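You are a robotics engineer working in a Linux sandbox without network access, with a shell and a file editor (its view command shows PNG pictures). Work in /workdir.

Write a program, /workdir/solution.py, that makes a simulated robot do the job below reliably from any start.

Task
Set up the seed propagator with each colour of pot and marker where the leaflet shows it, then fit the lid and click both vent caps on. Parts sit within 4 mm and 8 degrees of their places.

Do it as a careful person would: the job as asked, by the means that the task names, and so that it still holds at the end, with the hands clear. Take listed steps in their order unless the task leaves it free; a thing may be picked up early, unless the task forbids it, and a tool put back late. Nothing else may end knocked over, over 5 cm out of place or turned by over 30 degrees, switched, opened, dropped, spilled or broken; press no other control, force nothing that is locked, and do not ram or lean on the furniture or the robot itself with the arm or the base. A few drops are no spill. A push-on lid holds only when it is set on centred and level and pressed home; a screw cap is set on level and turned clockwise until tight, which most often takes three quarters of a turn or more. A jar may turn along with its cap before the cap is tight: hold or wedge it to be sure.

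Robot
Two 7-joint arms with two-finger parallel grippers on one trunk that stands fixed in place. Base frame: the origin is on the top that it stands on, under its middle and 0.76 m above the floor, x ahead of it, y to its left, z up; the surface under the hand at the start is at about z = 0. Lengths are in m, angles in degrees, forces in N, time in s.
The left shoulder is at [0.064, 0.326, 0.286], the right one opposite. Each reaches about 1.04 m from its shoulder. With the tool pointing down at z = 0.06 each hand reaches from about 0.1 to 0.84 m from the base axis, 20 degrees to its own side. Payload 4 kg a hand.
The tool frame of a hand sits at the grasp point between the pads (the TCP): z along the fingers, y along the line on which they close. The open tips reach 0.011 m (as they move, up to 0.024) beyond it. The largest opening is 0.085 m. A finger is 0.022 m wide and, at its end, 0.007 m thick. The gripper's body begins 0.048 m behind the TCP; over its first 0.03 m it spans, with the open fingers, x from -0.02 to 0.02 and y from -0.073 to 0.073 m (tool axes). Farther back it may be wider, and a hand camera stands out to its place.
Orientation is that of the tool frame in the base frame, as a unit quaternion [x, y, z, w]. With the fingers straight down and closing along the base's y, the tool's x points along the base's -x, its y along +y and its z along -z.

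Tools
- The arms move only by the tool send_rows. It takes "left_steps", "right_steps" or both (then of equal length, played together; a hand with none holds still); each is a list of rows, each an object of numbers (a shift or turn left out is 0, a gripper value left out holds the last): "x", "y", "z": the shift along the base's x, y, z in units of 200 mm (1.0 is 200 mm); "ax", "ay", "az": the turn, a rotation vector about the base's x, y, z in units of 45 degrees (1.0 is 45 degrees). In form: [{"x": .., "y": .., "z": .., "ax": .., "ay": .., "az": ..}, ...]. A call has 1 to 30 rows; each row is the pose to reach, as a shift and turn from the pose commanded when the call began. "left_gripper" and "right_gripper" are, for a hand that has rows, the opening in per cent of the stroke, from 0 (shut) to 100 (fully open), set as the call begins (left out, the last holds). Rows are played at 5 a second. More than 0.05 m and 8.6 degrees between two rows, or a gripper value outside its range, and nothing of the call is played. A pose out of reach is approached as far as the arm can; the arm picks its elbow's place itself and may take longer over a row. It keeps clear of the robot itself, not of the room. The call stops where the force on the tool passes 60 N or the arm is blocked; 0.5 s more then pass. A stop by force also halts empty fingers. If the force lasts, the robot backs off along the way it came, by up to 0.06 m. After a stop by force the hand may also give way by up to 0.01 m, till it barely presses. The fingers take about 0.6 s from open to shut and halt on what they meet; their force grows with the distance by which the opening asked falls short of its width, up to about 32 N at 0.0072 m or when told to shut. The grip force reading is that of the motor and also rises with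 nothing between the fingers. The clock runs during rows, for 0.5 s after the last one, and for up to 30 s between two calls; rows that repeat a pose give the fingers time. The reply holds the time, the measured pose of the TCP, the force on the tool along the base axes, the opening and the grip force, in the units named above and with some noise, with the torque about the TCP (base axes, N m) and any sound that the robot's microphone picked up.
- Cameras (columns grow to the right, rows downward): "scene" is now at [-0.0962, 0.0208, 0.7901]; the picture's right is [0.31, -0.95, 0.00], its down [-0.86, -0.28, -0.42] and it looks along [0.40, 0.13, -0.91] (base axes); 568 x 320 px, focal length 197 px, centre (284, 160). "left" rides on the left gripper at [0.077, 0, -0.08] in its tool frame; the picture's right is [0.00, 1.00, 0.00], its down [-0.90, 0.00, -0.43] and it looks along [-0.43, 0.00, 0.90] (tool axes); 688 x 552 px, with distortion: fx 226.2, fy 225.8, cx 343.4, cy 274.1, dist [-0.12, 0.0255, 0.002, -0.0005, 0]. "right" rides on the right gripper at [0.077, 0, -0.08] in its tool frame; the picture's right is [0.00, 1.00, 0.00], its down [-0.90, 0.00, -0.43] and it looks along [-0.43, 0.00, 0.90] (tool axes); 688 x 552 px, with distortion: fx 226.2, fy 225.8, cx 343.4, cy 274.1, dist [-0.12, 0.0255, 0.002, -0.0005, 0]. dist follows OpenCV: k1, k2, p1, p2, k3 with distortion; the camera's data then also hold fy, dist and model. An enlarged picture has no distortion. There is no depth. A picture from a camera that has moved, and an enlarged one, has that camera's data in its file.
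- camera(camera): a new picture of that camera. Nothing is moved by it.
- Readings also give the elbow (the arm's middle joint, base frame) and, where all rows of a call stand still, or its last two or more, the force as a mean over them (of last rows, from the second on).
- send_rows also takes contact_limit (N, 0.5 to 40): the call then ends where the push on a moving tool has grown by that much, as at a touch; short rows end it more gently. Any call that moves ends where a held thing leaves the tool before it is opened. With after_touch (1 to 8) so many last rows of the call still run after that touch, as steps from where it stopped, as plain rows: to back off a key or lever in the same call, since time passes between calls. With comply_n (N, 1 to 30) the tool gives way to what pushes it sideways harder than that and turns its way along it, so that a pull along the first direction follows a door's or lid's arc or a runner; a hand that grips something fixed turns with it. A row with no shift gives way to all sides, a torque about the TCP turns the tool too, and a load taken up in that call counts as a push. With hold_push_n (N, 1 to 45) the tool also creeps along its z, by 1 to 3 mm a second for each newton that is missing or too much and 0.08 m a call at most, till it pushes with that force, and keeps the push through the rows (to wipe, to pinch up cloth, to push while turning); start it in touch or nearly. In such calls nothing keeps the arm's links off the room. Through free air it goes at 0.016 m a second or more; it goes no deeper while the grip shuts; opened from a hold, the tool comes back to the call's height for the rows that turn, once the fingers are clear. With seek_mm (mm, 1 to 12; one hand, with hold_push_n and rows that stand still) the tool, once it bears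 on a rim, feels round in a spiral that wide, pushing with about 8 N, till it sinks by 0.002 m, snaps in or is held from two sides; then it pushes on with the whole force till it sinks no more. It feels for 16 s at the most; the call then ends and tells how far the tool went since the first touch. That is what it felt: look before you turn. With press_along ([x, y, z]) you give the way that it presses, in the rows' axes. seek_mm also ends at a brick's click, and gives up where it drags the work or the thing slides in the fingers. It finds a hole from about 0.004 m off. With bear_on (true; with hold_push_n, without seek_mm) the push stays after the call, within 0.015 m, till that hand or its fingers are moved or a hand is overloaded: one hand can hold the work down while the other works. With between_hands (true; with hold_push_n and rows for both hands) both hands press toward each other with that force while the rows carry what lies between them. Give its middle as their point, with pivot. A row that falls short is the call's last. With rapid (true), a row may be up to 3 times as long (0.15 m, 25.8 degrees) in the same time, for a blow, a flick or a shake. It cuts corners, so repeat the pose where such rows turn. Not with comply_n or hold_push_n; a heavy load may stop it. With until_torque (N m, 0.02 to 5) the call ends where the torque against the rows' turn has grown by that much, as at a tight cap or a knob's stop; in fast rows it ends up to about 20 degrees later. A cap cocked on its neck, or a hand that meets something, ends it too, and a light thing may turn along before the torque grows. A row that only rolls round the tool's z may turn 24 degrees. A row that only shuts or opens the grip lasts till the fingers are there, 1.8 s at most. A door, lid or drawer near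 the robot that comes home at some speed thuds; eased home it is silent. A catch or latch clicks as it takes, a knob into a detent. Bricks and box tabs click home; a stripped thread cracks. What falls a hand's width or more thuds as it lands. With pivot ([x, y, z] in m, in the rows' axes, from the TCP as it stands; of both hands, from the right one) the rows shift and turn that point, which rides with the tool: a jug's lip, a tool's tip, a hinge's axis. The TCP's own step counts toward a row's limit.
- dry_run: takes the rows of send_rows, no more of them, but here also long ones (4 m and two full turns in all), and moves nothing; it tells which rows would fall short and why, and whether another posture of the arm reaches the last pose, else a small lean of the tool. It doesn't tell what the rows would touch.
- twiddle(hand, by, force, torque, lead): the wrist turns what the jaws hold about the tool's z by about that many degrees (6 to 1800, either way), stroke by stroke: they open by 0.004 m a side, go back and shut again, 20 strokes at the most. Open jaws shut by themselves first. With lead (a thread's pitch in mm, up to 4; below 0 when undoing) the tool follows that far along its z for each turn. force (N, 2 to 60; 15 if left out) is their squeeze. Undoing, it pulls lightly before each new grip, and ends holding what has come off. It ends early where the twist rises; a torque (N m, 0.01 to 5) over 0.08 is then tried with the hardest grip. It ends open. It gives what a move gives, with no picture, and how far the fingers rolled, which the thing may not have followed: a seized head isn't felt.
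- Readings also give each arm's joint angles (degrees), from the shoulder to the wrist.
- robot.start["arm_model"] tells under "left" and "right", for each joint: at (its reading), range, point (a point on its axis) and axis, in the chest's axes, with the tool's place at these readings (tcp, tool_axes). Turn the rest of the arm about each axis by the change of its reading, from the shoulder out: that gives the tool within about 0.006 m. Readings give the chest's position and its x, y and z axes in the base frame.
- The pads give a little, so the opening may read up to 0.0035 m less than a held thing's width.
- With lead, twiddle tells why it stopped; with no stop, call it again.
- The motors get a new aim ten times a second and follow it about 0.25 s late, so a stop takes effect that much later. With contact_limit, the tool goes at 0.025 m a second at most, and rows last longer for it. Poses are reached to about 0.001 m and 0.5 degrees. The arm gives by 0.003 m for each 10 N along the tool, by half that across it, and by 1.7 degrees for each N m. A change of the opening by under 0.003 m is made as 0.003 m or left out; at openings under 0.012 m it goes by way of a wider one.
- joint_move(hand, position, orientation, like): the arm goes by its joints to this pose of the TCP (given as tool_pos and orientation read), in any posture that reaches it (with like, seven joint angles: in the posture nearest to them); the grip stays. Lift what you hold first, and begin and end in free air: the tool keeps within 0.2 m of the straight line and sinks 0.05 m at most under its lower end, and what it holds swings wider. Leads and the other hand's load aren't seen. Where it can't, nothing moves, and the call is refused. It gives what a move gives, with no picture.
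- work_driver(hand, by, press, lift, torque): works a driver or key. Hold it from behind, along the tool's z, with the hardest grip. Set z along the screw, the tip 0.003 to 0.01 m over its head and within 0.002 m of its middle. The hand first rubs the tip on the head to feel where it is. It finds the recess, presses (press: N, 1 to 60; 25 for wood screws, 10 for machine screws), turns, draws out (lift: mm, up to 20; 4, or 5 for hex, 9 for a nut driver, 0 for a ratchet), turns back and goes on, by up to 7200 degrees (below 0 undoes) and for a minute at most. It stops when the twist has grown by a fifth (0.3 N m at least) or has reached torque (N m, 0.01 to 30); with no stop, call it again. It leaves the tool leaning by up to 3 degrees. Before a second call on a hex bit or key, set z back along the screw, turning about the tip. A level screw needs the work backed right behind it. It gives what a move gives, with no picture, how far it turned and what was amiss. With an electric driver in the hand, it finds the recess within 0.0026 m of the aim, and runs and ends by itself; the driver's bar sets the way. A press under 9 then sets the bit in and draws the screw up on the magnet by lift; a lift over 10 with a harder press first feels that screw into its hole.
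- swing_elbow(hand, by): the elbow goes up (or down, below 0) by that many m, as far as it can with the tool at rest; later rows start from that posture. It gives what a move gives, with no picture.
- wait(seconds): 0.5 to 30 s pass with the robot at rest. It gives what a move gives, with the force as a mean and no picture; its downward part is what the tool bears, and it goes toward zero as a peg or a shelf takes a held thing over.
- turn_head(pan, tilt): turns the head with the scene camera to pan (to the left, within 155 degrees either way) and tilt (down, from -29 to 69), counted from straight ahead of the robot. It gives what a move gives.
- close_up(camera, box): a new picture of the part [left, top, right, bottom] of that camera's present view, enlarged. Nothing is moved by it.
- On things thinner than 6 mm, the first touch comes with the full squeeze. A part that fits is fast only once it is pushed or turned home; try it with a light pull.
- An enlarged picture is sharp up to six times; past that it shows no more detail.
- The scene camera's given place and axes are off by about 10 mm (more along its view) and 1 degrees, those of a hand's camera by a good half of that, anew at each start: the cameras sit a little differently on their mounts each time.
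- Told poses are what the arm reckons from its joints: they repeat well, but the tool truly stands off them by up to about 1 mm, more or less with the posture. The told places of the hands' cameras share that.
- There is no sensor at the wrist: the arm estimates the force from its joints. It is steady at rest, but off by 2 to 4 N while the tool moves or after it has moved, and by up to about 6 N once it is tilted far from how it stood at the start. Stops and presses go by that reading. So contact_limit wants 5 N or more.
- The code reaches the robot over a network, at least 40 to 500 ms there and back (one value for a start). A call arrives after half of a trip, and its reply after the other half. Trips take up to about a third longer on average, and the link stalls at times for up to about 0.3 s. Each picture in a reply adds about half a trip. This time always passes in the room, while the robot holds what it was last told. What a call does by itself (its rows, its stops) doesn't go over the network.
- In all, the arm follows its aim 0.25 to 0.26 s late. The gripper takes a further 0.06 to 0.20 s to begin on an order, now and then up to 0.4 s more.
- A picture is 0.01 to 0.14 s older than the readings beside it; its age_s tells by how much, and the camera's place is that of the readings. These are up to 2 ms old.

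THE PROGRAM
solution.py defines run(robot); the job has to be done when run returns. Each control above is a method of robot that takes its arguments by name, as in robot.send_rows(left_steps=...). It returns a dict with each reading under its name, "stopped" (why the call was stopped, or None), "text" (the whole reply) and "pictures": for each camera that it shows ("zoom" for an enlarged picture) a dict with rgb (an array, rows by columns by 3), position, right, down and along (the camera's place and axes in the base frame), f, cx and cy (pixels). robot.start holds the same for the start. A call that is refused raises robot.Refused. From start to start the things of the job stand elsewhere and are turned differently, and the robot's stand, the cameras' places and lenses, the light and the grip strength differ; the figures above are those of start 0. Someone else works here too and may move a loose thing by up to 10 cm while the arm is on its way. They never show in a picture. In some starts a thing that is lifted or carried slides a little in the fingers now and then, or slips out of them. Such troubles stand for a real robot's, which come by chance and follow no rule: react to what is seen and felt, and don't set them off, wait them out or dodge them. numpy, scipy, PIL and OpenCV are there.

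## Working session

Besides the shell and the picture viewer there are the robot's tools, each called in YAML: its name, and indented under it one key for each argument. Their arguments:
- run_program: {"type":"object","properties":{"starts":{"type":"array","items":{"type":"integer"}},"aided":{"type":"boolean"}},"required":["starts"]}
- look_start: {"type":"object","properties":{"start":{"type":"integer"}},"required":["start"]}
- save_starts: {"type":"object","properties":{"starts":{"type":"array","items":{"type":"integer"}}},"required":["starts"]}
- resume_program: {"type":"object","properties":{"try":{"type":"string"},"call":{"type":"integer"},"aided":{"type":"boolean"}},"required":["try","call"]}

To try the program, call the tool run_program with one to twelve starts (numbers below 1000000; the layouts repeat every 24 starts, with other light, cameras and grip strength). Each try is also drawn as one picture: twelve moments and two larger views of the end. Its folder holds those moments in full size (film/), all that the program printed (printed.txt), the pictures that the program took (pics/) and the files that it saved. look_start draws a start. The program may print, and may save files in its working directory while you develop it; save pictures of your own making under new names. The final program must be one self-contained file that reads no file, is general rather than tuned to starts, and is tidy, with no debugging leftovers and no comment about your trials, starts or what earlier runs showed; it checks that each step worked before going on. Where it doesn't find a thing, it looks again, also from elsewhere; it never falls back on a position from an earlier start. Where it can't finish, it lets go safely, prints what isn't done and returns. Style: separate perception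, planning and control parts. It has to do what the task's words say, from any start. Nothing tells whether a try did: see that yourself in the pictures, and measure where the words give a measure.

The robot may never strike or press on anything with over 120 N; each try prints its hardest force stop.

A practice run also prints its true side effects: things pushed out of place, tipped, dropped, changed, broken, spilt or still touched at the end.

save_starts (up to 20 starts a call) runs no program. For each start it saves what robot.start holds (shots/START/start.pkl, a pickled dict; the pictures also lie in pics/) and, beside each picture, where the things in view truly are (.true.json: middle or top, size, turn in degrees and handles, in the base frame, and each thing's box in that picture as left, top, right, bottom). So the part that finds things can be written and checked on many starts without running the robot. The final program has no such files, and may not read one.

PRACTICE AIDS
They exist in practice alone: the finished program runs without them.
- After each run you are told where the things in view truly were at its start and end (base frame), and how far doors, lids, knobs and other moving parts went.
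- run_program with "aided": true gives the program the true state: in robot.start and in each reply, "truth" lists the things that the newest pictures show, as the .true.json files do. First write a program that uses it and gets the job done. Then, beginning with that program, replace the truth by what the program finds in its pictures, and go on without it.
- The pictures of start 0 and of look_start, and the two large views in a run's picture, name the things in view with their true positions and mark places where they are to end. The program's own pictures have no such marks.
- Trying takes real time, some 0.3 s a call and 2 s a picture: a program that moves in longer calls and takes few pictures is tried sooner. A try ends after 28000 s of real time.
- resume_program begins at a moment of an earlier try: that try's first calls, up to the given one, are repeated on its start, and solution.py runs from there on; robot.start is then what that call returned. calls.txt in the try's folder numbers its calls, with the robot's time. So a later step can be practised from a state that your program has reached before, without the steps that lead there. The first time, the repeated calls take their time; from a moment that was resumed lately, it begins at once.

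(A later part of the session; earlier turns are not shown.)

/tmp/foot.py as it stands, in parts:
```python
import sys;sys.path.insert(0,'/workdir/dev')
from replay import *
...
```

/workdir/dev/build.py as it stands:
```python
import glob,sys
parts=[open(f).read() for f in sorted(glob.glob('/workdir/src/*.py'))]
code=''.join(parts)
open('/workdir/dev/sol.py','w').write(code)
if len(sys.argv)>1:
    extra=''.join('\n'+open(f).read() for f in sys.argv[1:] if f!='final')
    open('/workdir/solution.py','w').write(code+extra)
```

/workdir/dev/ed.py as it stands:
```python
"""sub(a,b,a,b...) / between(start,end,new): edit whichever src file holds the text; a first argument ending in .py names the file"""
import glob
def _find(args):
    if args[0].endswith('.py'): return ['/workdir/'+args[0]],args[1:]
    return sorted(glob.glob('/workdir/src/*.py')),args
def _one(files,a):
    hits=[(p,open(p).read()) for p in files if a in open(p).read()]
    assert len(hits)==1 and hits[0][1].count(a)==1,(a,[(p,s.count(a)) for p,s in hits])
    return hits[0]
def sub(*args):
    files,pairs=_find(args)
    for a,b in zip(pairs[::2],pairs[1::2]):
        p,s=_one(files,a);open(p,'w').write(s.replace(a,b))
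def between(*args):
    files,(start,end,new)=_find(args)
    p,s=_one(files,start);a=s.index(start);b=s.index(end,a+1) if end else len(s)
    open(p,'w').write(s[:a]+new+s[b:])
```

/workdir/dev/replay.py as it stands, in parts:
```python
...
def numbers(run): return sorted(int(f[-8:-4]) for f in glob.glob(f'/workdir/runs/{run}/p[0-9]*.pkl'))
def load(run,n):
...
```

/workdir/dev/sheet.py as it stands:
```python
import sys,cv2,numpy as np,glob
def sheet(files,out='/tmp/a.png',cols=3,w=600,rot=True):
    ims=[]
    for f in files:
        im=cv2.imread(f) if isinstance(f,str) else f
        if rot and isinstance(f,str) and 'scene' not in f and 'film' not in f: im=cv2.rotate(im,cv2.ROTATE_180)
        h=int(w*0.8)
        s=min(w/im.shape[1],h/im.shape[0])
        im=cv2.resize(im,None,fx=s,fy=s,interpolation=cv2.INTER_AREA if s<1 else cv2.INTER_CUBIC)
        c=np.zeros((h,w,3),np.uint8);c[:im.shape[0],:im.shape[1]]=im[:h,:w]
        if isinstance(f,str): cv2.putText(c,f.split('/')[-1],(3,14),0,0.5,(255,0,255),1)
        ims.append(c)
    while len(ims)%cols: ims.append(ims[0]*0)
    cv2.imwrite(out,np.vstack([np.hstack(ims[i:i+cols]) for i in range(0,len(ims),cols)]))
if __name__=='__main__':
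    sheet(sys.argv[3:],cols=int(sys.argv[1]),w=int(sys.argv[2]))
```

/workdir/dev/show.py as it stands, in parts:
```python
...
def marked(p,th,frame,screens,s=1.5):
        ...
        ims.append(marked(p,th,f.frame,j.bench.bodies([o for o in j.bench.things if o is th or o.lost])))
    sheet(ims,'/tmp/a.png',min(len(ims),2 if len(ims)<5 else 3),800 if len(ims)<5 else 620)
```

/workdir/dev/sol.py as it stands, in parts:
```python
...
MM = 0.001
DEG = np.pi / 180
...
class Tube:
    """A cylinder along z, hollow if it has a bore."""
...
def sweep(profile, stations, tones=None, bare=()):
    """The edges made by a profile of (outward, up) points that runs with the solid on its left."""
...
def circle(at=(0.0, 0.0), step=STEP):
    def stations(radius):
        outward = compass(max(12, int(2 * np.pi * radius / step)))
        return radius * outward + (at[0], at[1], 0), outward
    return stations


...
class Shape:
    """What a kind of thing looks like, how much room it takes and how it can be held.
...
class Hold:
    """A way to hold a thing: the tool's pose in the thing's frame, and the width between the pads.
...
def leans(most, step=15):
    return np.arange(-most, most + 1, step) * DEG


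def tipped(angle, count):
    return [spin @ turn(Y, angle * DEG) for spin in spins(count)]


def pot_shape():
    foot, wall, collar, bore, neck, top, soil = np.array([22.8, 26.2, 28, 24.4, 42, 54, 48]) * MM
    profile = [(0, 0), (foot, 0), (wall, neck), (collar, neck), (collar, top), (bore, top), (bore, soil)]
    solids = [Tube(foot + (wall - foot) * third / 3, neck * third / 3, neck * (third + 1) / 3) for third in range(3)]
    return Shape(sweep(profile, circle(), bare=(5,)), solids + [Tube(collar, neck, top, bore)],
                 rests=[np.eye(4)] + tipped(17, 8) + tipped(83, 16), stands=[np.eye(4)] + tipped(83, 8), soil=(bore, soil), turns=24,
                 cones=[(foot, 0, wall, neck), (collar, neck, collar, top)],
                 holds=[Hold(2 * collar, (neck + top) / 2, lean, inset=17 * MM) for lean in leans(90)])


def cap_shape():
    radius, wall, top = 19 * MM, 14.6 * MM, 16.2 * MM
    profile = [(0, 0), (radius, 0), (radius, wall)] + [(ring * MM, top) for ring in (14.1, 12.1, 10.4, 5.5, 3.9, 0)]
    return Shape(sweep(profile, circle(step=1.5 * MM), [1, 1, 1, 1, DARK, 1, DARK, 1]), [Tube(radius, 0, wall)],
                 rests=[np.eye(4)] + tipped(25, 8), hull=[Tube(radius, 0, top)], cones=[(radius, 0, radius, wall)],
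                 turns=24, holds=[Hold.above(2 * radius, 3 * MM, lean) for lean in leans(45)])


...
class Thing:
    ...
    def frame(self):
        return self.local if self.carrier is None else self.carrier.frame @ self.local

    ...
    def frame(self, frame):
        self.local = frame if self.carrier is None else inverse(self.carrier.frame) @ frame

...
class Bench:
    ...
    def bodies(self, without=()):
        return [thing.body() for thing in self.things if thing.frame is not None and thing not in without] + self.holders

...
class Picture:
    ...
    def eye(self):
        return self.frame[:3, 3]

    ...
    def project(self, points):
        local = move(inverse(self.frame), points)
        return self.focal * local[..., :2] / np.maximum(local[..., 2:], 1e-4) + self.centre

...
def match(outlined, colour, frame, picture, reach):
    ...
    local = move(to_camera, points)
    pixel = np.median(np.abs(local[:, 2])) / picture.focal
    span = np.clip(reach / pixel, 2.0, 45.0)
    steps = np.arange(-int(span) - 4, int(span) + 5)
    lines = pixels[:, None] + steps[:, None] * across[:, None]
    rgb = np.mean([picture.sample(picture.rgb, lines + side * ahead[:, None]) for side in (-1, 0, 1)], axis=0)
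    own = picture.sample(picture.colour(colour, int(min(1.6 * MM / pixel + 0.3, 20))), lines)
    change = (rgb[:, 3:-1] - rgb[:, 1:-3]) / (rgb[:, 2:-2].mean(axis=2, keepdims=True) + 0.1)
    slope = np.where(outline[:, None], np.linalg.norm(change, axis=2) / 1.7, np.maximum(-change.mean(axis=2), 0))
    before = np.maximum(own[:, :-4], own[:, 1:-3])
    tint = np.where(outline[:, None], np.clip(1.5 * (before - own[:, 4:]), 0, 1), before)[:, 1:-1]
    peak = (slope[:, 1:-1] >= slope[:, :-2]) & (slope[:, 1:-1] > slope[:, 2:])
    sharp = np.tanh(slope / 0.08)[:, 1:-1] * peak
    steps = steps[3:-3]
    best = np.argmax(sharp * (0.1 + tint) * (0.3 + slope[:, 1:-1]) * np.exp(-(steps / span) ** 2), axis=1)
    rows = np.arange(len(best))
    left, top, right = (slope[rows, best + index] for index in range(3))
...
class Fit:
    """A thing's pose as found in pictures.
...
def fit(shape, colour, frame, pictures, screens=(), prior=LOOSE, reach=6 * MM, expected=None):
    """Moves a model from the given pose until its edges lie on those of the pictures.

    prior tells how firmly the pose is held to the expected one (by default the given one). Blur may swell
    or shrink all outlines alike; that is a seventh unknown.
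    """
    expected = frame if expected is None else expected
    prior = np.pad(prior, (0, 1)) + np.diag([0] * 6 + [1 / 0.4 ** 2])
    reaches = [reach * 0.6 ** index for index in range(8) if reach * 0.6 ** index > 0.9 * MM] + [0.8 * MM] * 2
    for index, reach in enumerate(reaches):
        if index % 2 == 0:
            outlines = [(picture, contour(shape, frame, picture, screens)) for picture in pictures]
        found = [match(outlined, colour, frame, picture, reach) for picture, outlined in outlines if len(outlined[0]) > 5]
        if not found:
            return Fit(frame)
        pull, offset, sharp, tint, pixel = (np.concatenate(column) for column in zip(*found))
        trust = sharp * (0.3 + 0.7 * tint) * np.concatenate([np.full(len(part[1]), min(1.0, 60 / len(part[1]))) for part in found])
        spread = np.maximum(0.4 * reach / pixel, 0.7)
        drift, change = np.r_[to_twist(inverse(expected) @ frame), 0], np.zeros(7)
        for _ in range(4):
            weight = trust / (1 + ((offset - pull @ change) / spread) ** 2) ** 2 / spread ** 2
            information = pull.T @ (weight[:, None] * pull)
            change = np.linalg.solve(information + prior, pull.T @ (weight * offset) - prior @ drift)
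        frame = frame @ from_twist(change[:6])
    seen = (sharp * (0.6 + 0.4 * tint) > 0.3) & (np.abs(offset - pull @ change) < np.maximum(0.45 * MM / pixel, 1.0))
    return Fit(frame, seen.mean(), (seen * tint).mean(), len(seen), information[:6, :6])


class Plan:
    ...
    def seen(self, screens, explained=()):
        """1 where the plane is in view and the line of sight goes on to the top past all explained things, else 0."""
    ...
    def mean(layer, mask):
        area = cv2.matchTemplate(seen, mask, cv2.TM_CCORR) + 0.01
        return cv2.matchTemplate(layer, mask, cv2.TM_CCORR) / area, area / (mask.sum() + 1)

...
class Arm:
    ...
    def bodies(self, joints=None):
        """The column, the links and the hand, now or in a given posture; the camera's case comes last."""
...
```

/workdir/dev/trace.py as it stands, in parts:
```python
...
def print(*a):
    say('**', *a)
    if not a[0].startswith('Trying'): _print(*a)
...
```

```bash
cd /workdir; time python3 dev/t_fit.py 012_start49 012_start50 012_start51 012_start56 2>&1 | grep -v "^miss" | tail -12 | cut -c1-220
cat > /tmp/e.py <<'E'
import sys;sys.path.insert(0,'/workdir/dev')
from ed import *
between("def pot_shape","def cap_shape",'''def pot_shape():
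    foot, wall, collar, bore, heel, neck, top, soil = np.array([23, 26.2, 28, 24.4, 2, 42, 54, 48]) * MM
    profile = [(0, 0), (foot - MM, 0), (foot, heel), (wall, neck), (collar, neck), (collar, top), (bore, top), (bore, soil)]
    heights = np.linspace(heel, neck, 4)
    solids = [Tube(radius, low, high) for radius, low, high in zip(np.linspace(foot, wall, 4), heights, heights[1:])]
    holds = [Hold(2 * collar, (neck + top) / 2, lean, inset=17 * MM) for lean in leans(90)]
    holds += [Hold(51 * MM, top / 2 - 3 * MM, lean, inset=15 * MM) for lean in leans(135) if abs(lean) > 80 * DEG]
    return Shape(sweep(profile, circle(), bare=(6,)), solids + [Tube(foot - MM, 0, heel), Tube(collar, neck, top, bore)],
                 rests=[np.eye(4)] + tipped(17, 8) + tipped(83, 16) + tipped(180, 1), stands=[np.eye(4)] + tipped(83, 8),
                 cones=[(foot, heel, wall, neck), (collar, neck, collar, top)], soil=(bore, soil), turns=24, holds=holds)


''')
sub("np.maximum(-change.mean(axis=2), 0))","np.maximum(-change.mean(axis=2), 0.5 * change.mean(axis=2)))",
"""    return Fit(frame, seen.mean(), (seen * tint).mean(), len(seen), information[:6, :6])""",
"""    worth = 0.4 + 0.6 * pull[:, 6]
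    return Fit(frame, np.average(seen, weights=worth), np.average(seen * tint, weights=worth), len(seen), information[:6, :6])""")
E
python3 /tmp/e.py; python3 dev/build.py; python3 /tmp/foot.py | sed -n 2p;  python3 dev/t_fit.py 012_start49 012_start50 012_start51 012_start56 2>&1 | grep -v "^miss" | tail -12 | cut -c1-220
```

```text
WRONG 012_start50,312,red marker d15 off 14.5 0 q 0.77 n 96 tint 0.45
WRONG 012_start51,245,blue marker d15 off 7.8 1 q 0.72 n 85 tint 0.70
WRONG 012_start51,245,blue marker dcolour off 0.6 0 q 0.94 n 90 tint 0.54
WRONG 012_start51,276,red marker d15 off 13.0 1 q 0.78 n 96 tint 0.55
WRONG 012_start51,338,blue marker d15 off 7.9 1 q 0.82 n 95 tint 0.78
WRONG 012_start51,375,blue marker d15 off 10.1 0 q 0.75 n 108 tint 0.67
WRONG 012_start56,49,blue marker d4 off 5.3 0 q 0.93 n 122 tint 0.90
pot near ok 0.98 732 right q [0.18, 0.25, 0.87, 0.96] wrong q [0.14, 0.27, 0.33, 0.55] tint right [0.47, 0.57, 0.69, 0.91] other colour 0.22 accepted wrong 0
marker near ok 0.95 440 right q [0.5, 0.78, 0.91, 0.97] wrong q [0.25, 0.52, 0.77, 0.93] tint right [0.0, 0.55, 0.67, 0.85] other colour 0.54 accepted wrong 12
cap near ok 1.00 66 right q [0.89, 0.89, 0.97, 0.99] wrong q [0.13, 0.22, 0.26, 0.29] tint right [0.67, 0.68, 0.77, 0.96] other colour 0 accepted wrong 0
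base near ok 1.00 171 right q [0.31, 0.37, 0.81, 0.88] wrong q [0.18, 0.44, 0.57, 0.63] tint right [0.71, 0.72, 0.76, 0.82] other colour 0 accepted wrong 0
lid near ok 1.00 30 right q [0.82, 0.83, 0.87, 0.88] wrong q [0.13, 0.38, 0.46, 0.48] tint right [0.77, 0.77, 0.79, 0.84] other colour 0 accepted wrong 0
(23, 2, 1) 0.948 [ 98  97  98  94  95  93  93  94  90  93  93  91  90  91  96 100  96  96 100  98]
WRONG 012_start51,273,red marker d15 off 9.3 1 q 0.88 n 85 tint 0.71
WRONG 012_start51,276,red marker d15 off 13.0 1 q 0.78 n 96 tint 0.54
WRONG 012_start51,333,red marker d4 off 7.7 1 q 0.73 n 90 tint 0.53
WRONG 012_start51,338,blue marker d15 off 7.2 1 q 0.83 n 95 tint 0.79
WRONG 012_start51,349,base d15 off 10.4 0 q 0.70 n 313 tint 0.48
WRONG 012_start51,375,blue marker d15 off 8.9 0 q 0.82 n 108 tint 0.77
WRONG 012_start56,49,blue marker d4 off 5.3 0 q 0.92 n 122 tint 0.89
pot near ok 0.96 732 right q [0.21, 0.27, 0.82, 0.97] wrong q [0.15, 0.33, 0.38, 0.59] tint right [0.42, 0.54, 0.68, 0.92] other colour 0.26 accepted wrong 0
marker near ok 0.91 440 right q [0.49, 0.74, 0.9, 0.96] wrong q [0.27, 0.56, 0.79, 0.92] tint right [0.0, 0.39, 0.64, 0.85] other colour 0.55 accepted wrong 12
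cap near ok 1.00 66 right q [0.93, 0.95, 0.98, 0.99] wrong q [0.15, 0.22, 0.29, 0.33] tint right [0.64, 0.66, 0.73, 0.96] other colour 0 accepted wrong 0
base near ok 1.00 171 right q [0.75, 0.77, 0.85, 0.9] wrong q [0.22, 0.46, 0.65, 0.71] tint right [0.61, 0.66, 0.73, 0.79] other colour 0 accepted wrong 3
lid near ok 1.00 30 right q [0.84, 0.84, 0.89, 0.92] wrong q [0.14, 0.4, 0.45, 0.47] tint right [0.78, 0.78, 0.79, 0.85] other colour 0 accepted wrong 0
real	0m45.827s
user	1m18.140s
sys	0m1.146s
```

```bash
cd /workdir; cat > /tmp/e.py <<'E'
import sys;sys.path.insert(0,'/workdir/dev')
from ed import *
sub("""    slope = np.where(outline[:, None], np.linalg.norm(change, axis=2) / 1.7, np.maximum(-change.mean(axis=2), 0.5 * change.mean(axis=2)))
""","""    darkening = np.maximum(-change.mean(axis=2), 0.5 * change.mean(axis=2) * (reach < MM))
    slope = np.where(outline[:, None], np.linalg.norm(change, axis=2) / 1.7, darkening)
""")
E
python3 /tmp/e.py; python3 dev/build.py; python3 /tmp/foot.py | sed -n 2p;  python3 dev/t_fit.py 012_start49 012_start50 012_start51 012_start56 2>&1 > /tmp/o.txt; tail -5 /tmp/o.txt| cut -c1-220; grep -c "^miss" /tmp/o.txt; grep "^miss" /tmp/o.txt | shuf -n 25 --random-source=/bin/ls
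```

```text
(23, 2, 1) 0.949 [ 98  96  98  94  93  93  94  94  90  93  93  91  91  91  96 100  96  96 100  98]
pot near ok 0.98 732 right q [0.18, 0.28, 0.88, 0.97] wrong q [0.15, 0.3, 0.37, 0.59] tint right [0.44, 0.52, 0.68, 0.92] other colour 0.26 accepted wrong 0
marker near ok 0.94 440 right q [0.5, 0.76, 0.9, 0.97] wrong q [0.26, 0.56, 0.77, 0.92] tint right [0.0, 0.51, 0.64, 0.85] other colour 0.55 accepted wrong 12
cap near ok 1.00 66 right q [0.93, 0.95, 0.98, 0.99] wrong q [0.15, 0.23, 0.3, 0.33] tint right [0.64, 0.66, 0.73, 0.96] other colour 0 accepted wrong 0
base near ok 1.00 171 right q [0.32, 0.4, 0.82, 0.9] wrong q [0.21, 0.54, 0.67, 0.71] tint right [0.65, 0.69, 0.74, 0.79] other colour 0 accepted wrong 3
lid near ok 1.00 30 right q [0.84, 0.84, 0.89, 0.92] wrong q [0.13, 0.41, 0.47, 0.53] tint right [0.78, 0.78, 0.79, 0.85] other colour 0 accepted wrong 0
9
miss  012_start50,367,yellow marker d4 off 8.9 1 q 0.51 n 100 tint 0.38
miss  012_start51,333,red marker d4 off 7.7 1 q 0.67 n 90 tint 0.50
miss  012_start51,245,blue marker d4 off 3.4 1 q 0.32 n 83 tint 0.00
miss  012_start50,192,red pot d4 off 1.0 0 q 0.68 n 144 tint 0.68
miss  012_start51,256,yellow marker d4 off 4.1 6 q 0.59 n 117 tint 0.43
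miss  012_start51,56,white marker d4 off 9.5 3 q 0.50 n 121 tint 0.43
miss  012_start51,426,red pot d4 off 4.4 0 q 0.65 n 110 tint 0.51
miss  012_start51,219,white pot d4 off 4.5 0 q 0.61 n 91 tint 0.61
miss  012_start51,203,yellow marker d4 off 1.4 4 q 0.48 n 88 tint 0.39
```

```bash
cd /workdir; awk -F'[][ ]' '$2>=246 && $2<=400' runs/012_start60/log.txt | cut -c1-150 | head -70; grep -A3 -B6 "left the tool" runs/012_start48/log.txt | cut -c1-160
```

```text
[246 437s 534r]   locate base True q0.90 t0.83 n464 err [ 0.1 -0.   0. ] tilt 0.0/0 yaw -88.7/-89.0
[246 437s 536r] ** Trying again: no clear way for the right arm.
[246 437s 536r] ** Putting off the blue marker.
[250 449s 551r]   held q0.97 t0.89 n60 fits 1 change [-0.2 -0.7  0.3  0.1 -0.2 -0.3] err [-1.1  0.2  2.5] tilt 0.4/1 yaw 0.0/-179.0
[253 454s 558r]   held q0.95 t0.93 n59 fits 1 change [ 0.1  0.2  0.4  0.3  0.  -1.4] err [-1.2 -0.   3. ] tilt 0.4/2 yaw -1.8/-179.0
[254 456s 560r]   near [ 0.3 -0.6  4.9 -0.3 -0.3  0.1]
[256 459s 566r]   push 10  [ 0.8 -0.6  2.8  0.1  0.   0.1] [-4.8, 2.7, 9.4]
[259 462s 571r]   locate blue marker False q0.50 t0.47 n98 err [-1.7 -1.9 -0.4] tilt 0.0/0 yaw 4.5/-179.0
[259 462s 571r] ** Trying again: the blue marker is not where it was put.
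[259 462s 571r] ** Trying again: there is no way to get hold of the white marker for its place.
[259 462s 571r] scan [ 18.2 295.6   0. ] [ 0.4  0.  -0.9] ['white marker']
[260 464s 573r] scan [ 18.2 295.6   0. ] [-0.2  0.4 -0.9] ['white marker']
[265 474s 587r]   spot white marker MISS zooms 1
[265 474s 587r] scan [ 18.2 295.6   0. ] [-0.2 -0.4 -0.9] ['white marker']
[272 486s 602r]   spot white marker MISS zooms 3
[272 486s 602r] scan [300. 330.   0.] [ 0.4  0.  -0.9] ['white marker']
[277 499s 615r]   spot white marker err [-0.1  0.   1.2] tilt 0.0/0 yaw 89.2/-91.0 zooms 1
[277 499s 615r] take white marker to base [170.1 -53.   16.4]
[282 512s 623r]   locate white marker True q1.00 t0.91 n92 err [-0.7 -1.6  0.7] tilt 0.0/0 yaw 89.1/-91.0
[285 518s 628r]   locate white marker True q0.97 t0.74 n93 err [-1.2 -0.7  1.3] tilt 0.0/0 yaw 89.4/-91.0
[286 520s 630r]   seize right lean 0 tool tilt 1 open 2.7 N 37.9
[289 526s 637r]   STOP joint_move stopped (right hand): the held thing left the tool; the commanded pose is now the measured one
[289 526s 637r] ** Trying again: the white marker is not between the fingers.
[289 526s 637r] scan [339.1  51.9   0. ] [ 0.4  0.  -0.9] ['white marker']
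[294 534s 649r]   spot white marker MISS zooms 1
[294 534s 649r] scan [339.1  51.9   0. ] [-0.2  0.4 -0.9] ['white marker']
[300 545s 664r]   spot white marker MISS zooms 3
[300 545s 664r] scan [339.1  51.9   0. ] [-0.2 -0.4 -0.9] ['white marker']
[305 555s 679r]   spot white marker MISS zooms 3
[305 555s 679r] scan [300. 330.   0.] [ 0.4  0.  -0.9] ['white marker']
[312 571s 696r]   spot white marker MISS zooms 2
[312 571s 696r] scan [300.   0.   0.] [ 0.4  0.  -0.9] ['white marker']
[316 580s 706r]   spot white marker MISS zooms 1
[316 580s 706r] scan [ 300. -330.    0.] [ 0.4  0.  -0.9] ['white marker']
[322 593s 720r]   spot white marker MISS zooms 1
[322 593s 720r] scan [140. 330.   0.] [ 0.4  0.  -0.9] ['white marker']
[328 600s 734r]   spot white marker MISS zooms 3
[328 600s 734r] scan [140.   0.   0.] [ 0.4  0.  -0.9] ['white marker']
[334 609s 748r]   spot white marker MISS zooms 3
[334 609s 748r] scan [ 140. -330.    0.] [ 0.4  0.  -0.9] ['white marker']
[343 624s 765r]   spot white marker MISS zooms 4
[343 624s 765r] scan [470. 330.   0.] [ 0.4  0.  -0.9] ['white marker']
[350 635s 779r]   spot white marker MISS zooms 3
[350 635s 779r] scan [470.   0.   0.] [ 0.4  0.  -0.9] ['white marker']
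[355 643s 787r]   spot white marker MISS zooms 2
[355 643s 787r] scan [ 470. -330.    0.] [ 0.4  0.  -0.9] ['white marker']
[361 652s 799r]   spot white marker MISS zooms 3
[361 652s 799r] scan [300. 330.   0.] [-0.4  0.  -0.9] ['white marker']
[367 665s 816r]   spot white marker MISS zooms 2
[367 665s 816r] scan [300.   0.   0.] [-0.4  0.  -0.9] ['white marker']
[373 678s 831r]   spot white marker MISS zooms 2
[373 678s 831r] scan [ 300. -330.    0.] [-0.4  0.  -0.9] ['white marker']
[380 697s 851r]   spot white marker MISS zooms 2
[380 697s 851r] scan [140. 330.   0.] [-0.4  0.  -0.9] ['white marker']
[384 707s 861r]   spot white marker err [-360.   -82.2   -6.4] tilt 90.1/90 yaw 118.8/-135.0 zooms 1
[384 707s 861r] ** Trying again: there is no way to get hold of the white marker for its place.
[384 707s 861r] scan [-34.   16.8   0. ] [ 0.4  0.  -0.9] ['white marker']
[385 711s 863r] scan [-34.   16.8   0. ] [-0.2  0.4 -0.9] ['white marker']
[391 722s 877r]   spot white marker err [-310.4 -403.7   32.9] tilt 0.0/90 yaw 77.3/-135.0 zooms 2
[391 722s 878r] ** Trying again: there is no way to get hold of the white marker for its place.
[391 722s 878r] scan [  15.6 -304.7    0. ] [ 0.4  0.  -0.9] ['white marker']
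[393 731s 882r] scan [  15.6 -304.7    0. ] [-0.2  0.4 -0.9] ['white marker']
[94 197s 226r]   locate yellow pot True q1.00 t0.98 n183 err [-0.4  0.5 -0.4] tilt 0.0/0
[94 197s 226r] PLACED yellow pot 0.9 mm 0.0 deg
[94 197s 226r] take blue pot to base [356.2   3.4  16.2]
[100 212s 238r]   locate blue pot True q0.95 t0.71 n241 err [ 0.   0.4 -0.5] tilt 0.0/0
[103 217s 243r]   locate blue pot True q0.86 t0.64 n244 err [-0.1  0.5 -0.4] tilt 0.0/0
[104 219s 245r]   seize left lean 15 tool tilt 15 open 55.3 N 30.0
[107 224s 251r]   STOP joint_move stopped (left hand): the held thing left the tool; the commanded pose is now the measured one
[107 224s 251r]   HEARD thud
[107 224s 251r] ** Trying again: the blue pot is not between the fingers.
[107 224s 251r] scan [433.  273.8   0. ] [ 0.4  0.  -0.9] ['blue pot']
```

```bash
cd /workdir; cat > /tmp/v.py <<'E'
import sys;sys.path.insert(0,'/workdir/dev')
from replay import *
from show import marked,sheet
run='012_start60';ns=numbers(run);ims=[]
for n in (384,391):
    j,a,p=load(run,ns[ns.index(n)+1]);F=j.by['white marker'].frame.copy()
    j,a,p=load(run,n);th=j.by['white marker'];ims.append(marked(p,th,F,j.bench.bodies([th])));print(j.truth['white marker'],j.truth['base'])
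k=0
for n in ns:
    if n>289 and k<4:
        j,a,p=load(run,n)
        if j.wide:
            k+=1;im=(np.clip(p.rgb[:,:,::-1],0,1)*255).astype(np.uint8);u,v=p.project(np.array(j.truth['white marker']['centre'])).astype(int)
            cv2.circle(im,(u,v),40,(0,0,255));ims.append(cv2.rotate(cv2.getRectSubPix(im,(300,240),(float(u),float(v))),cv2.ROTATE_180))
sheet(ims,'/tmp/a.png',3,560)
E
python3 /tmp/v.py; grep "spot white marker" runs/012_start60/log.txt | head -3
```

```text
{'name': 'leek plant marker', 'centre': [0.326, 0.099, 0.012], 'size': [0.038, 0.003, 0.08], 'yaw': -135.0, 'tilt': 90, 'foot_top_z': [0.01, 0.013]} {'name': 'propagator base', 'centre': [0.254, -0.095, 0.017], 'size': [0.204, 0.25, 0.034], 'yaw': -89.0, 'tilt': 0, 'foot_top_z': [0.0, 0.034]}
{'name': 'leek plant marker', 'centre': [0.326, 0.099, 0.012], 'size': [0.038, 0.003, 0.08], 'yaw': -135.0, 'tilt': 90, 'foot_top_z': [0.01, 0.013]} {'name': 'propagator base', 'centre': [0.254, -0.095, 0.017], 'size': [0.204, 0.25, 0.034], 'yaw': -89.0, 'tilt': 0, 'foot_top_z': [0.0, 0.034]}
[44 82s 135r]   spot white marker MISS zooms 4
[54 82s 165r]   spot white marker MISS zooms 4
[63 122s 184r]   spot white marker MISS zooms 2
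```

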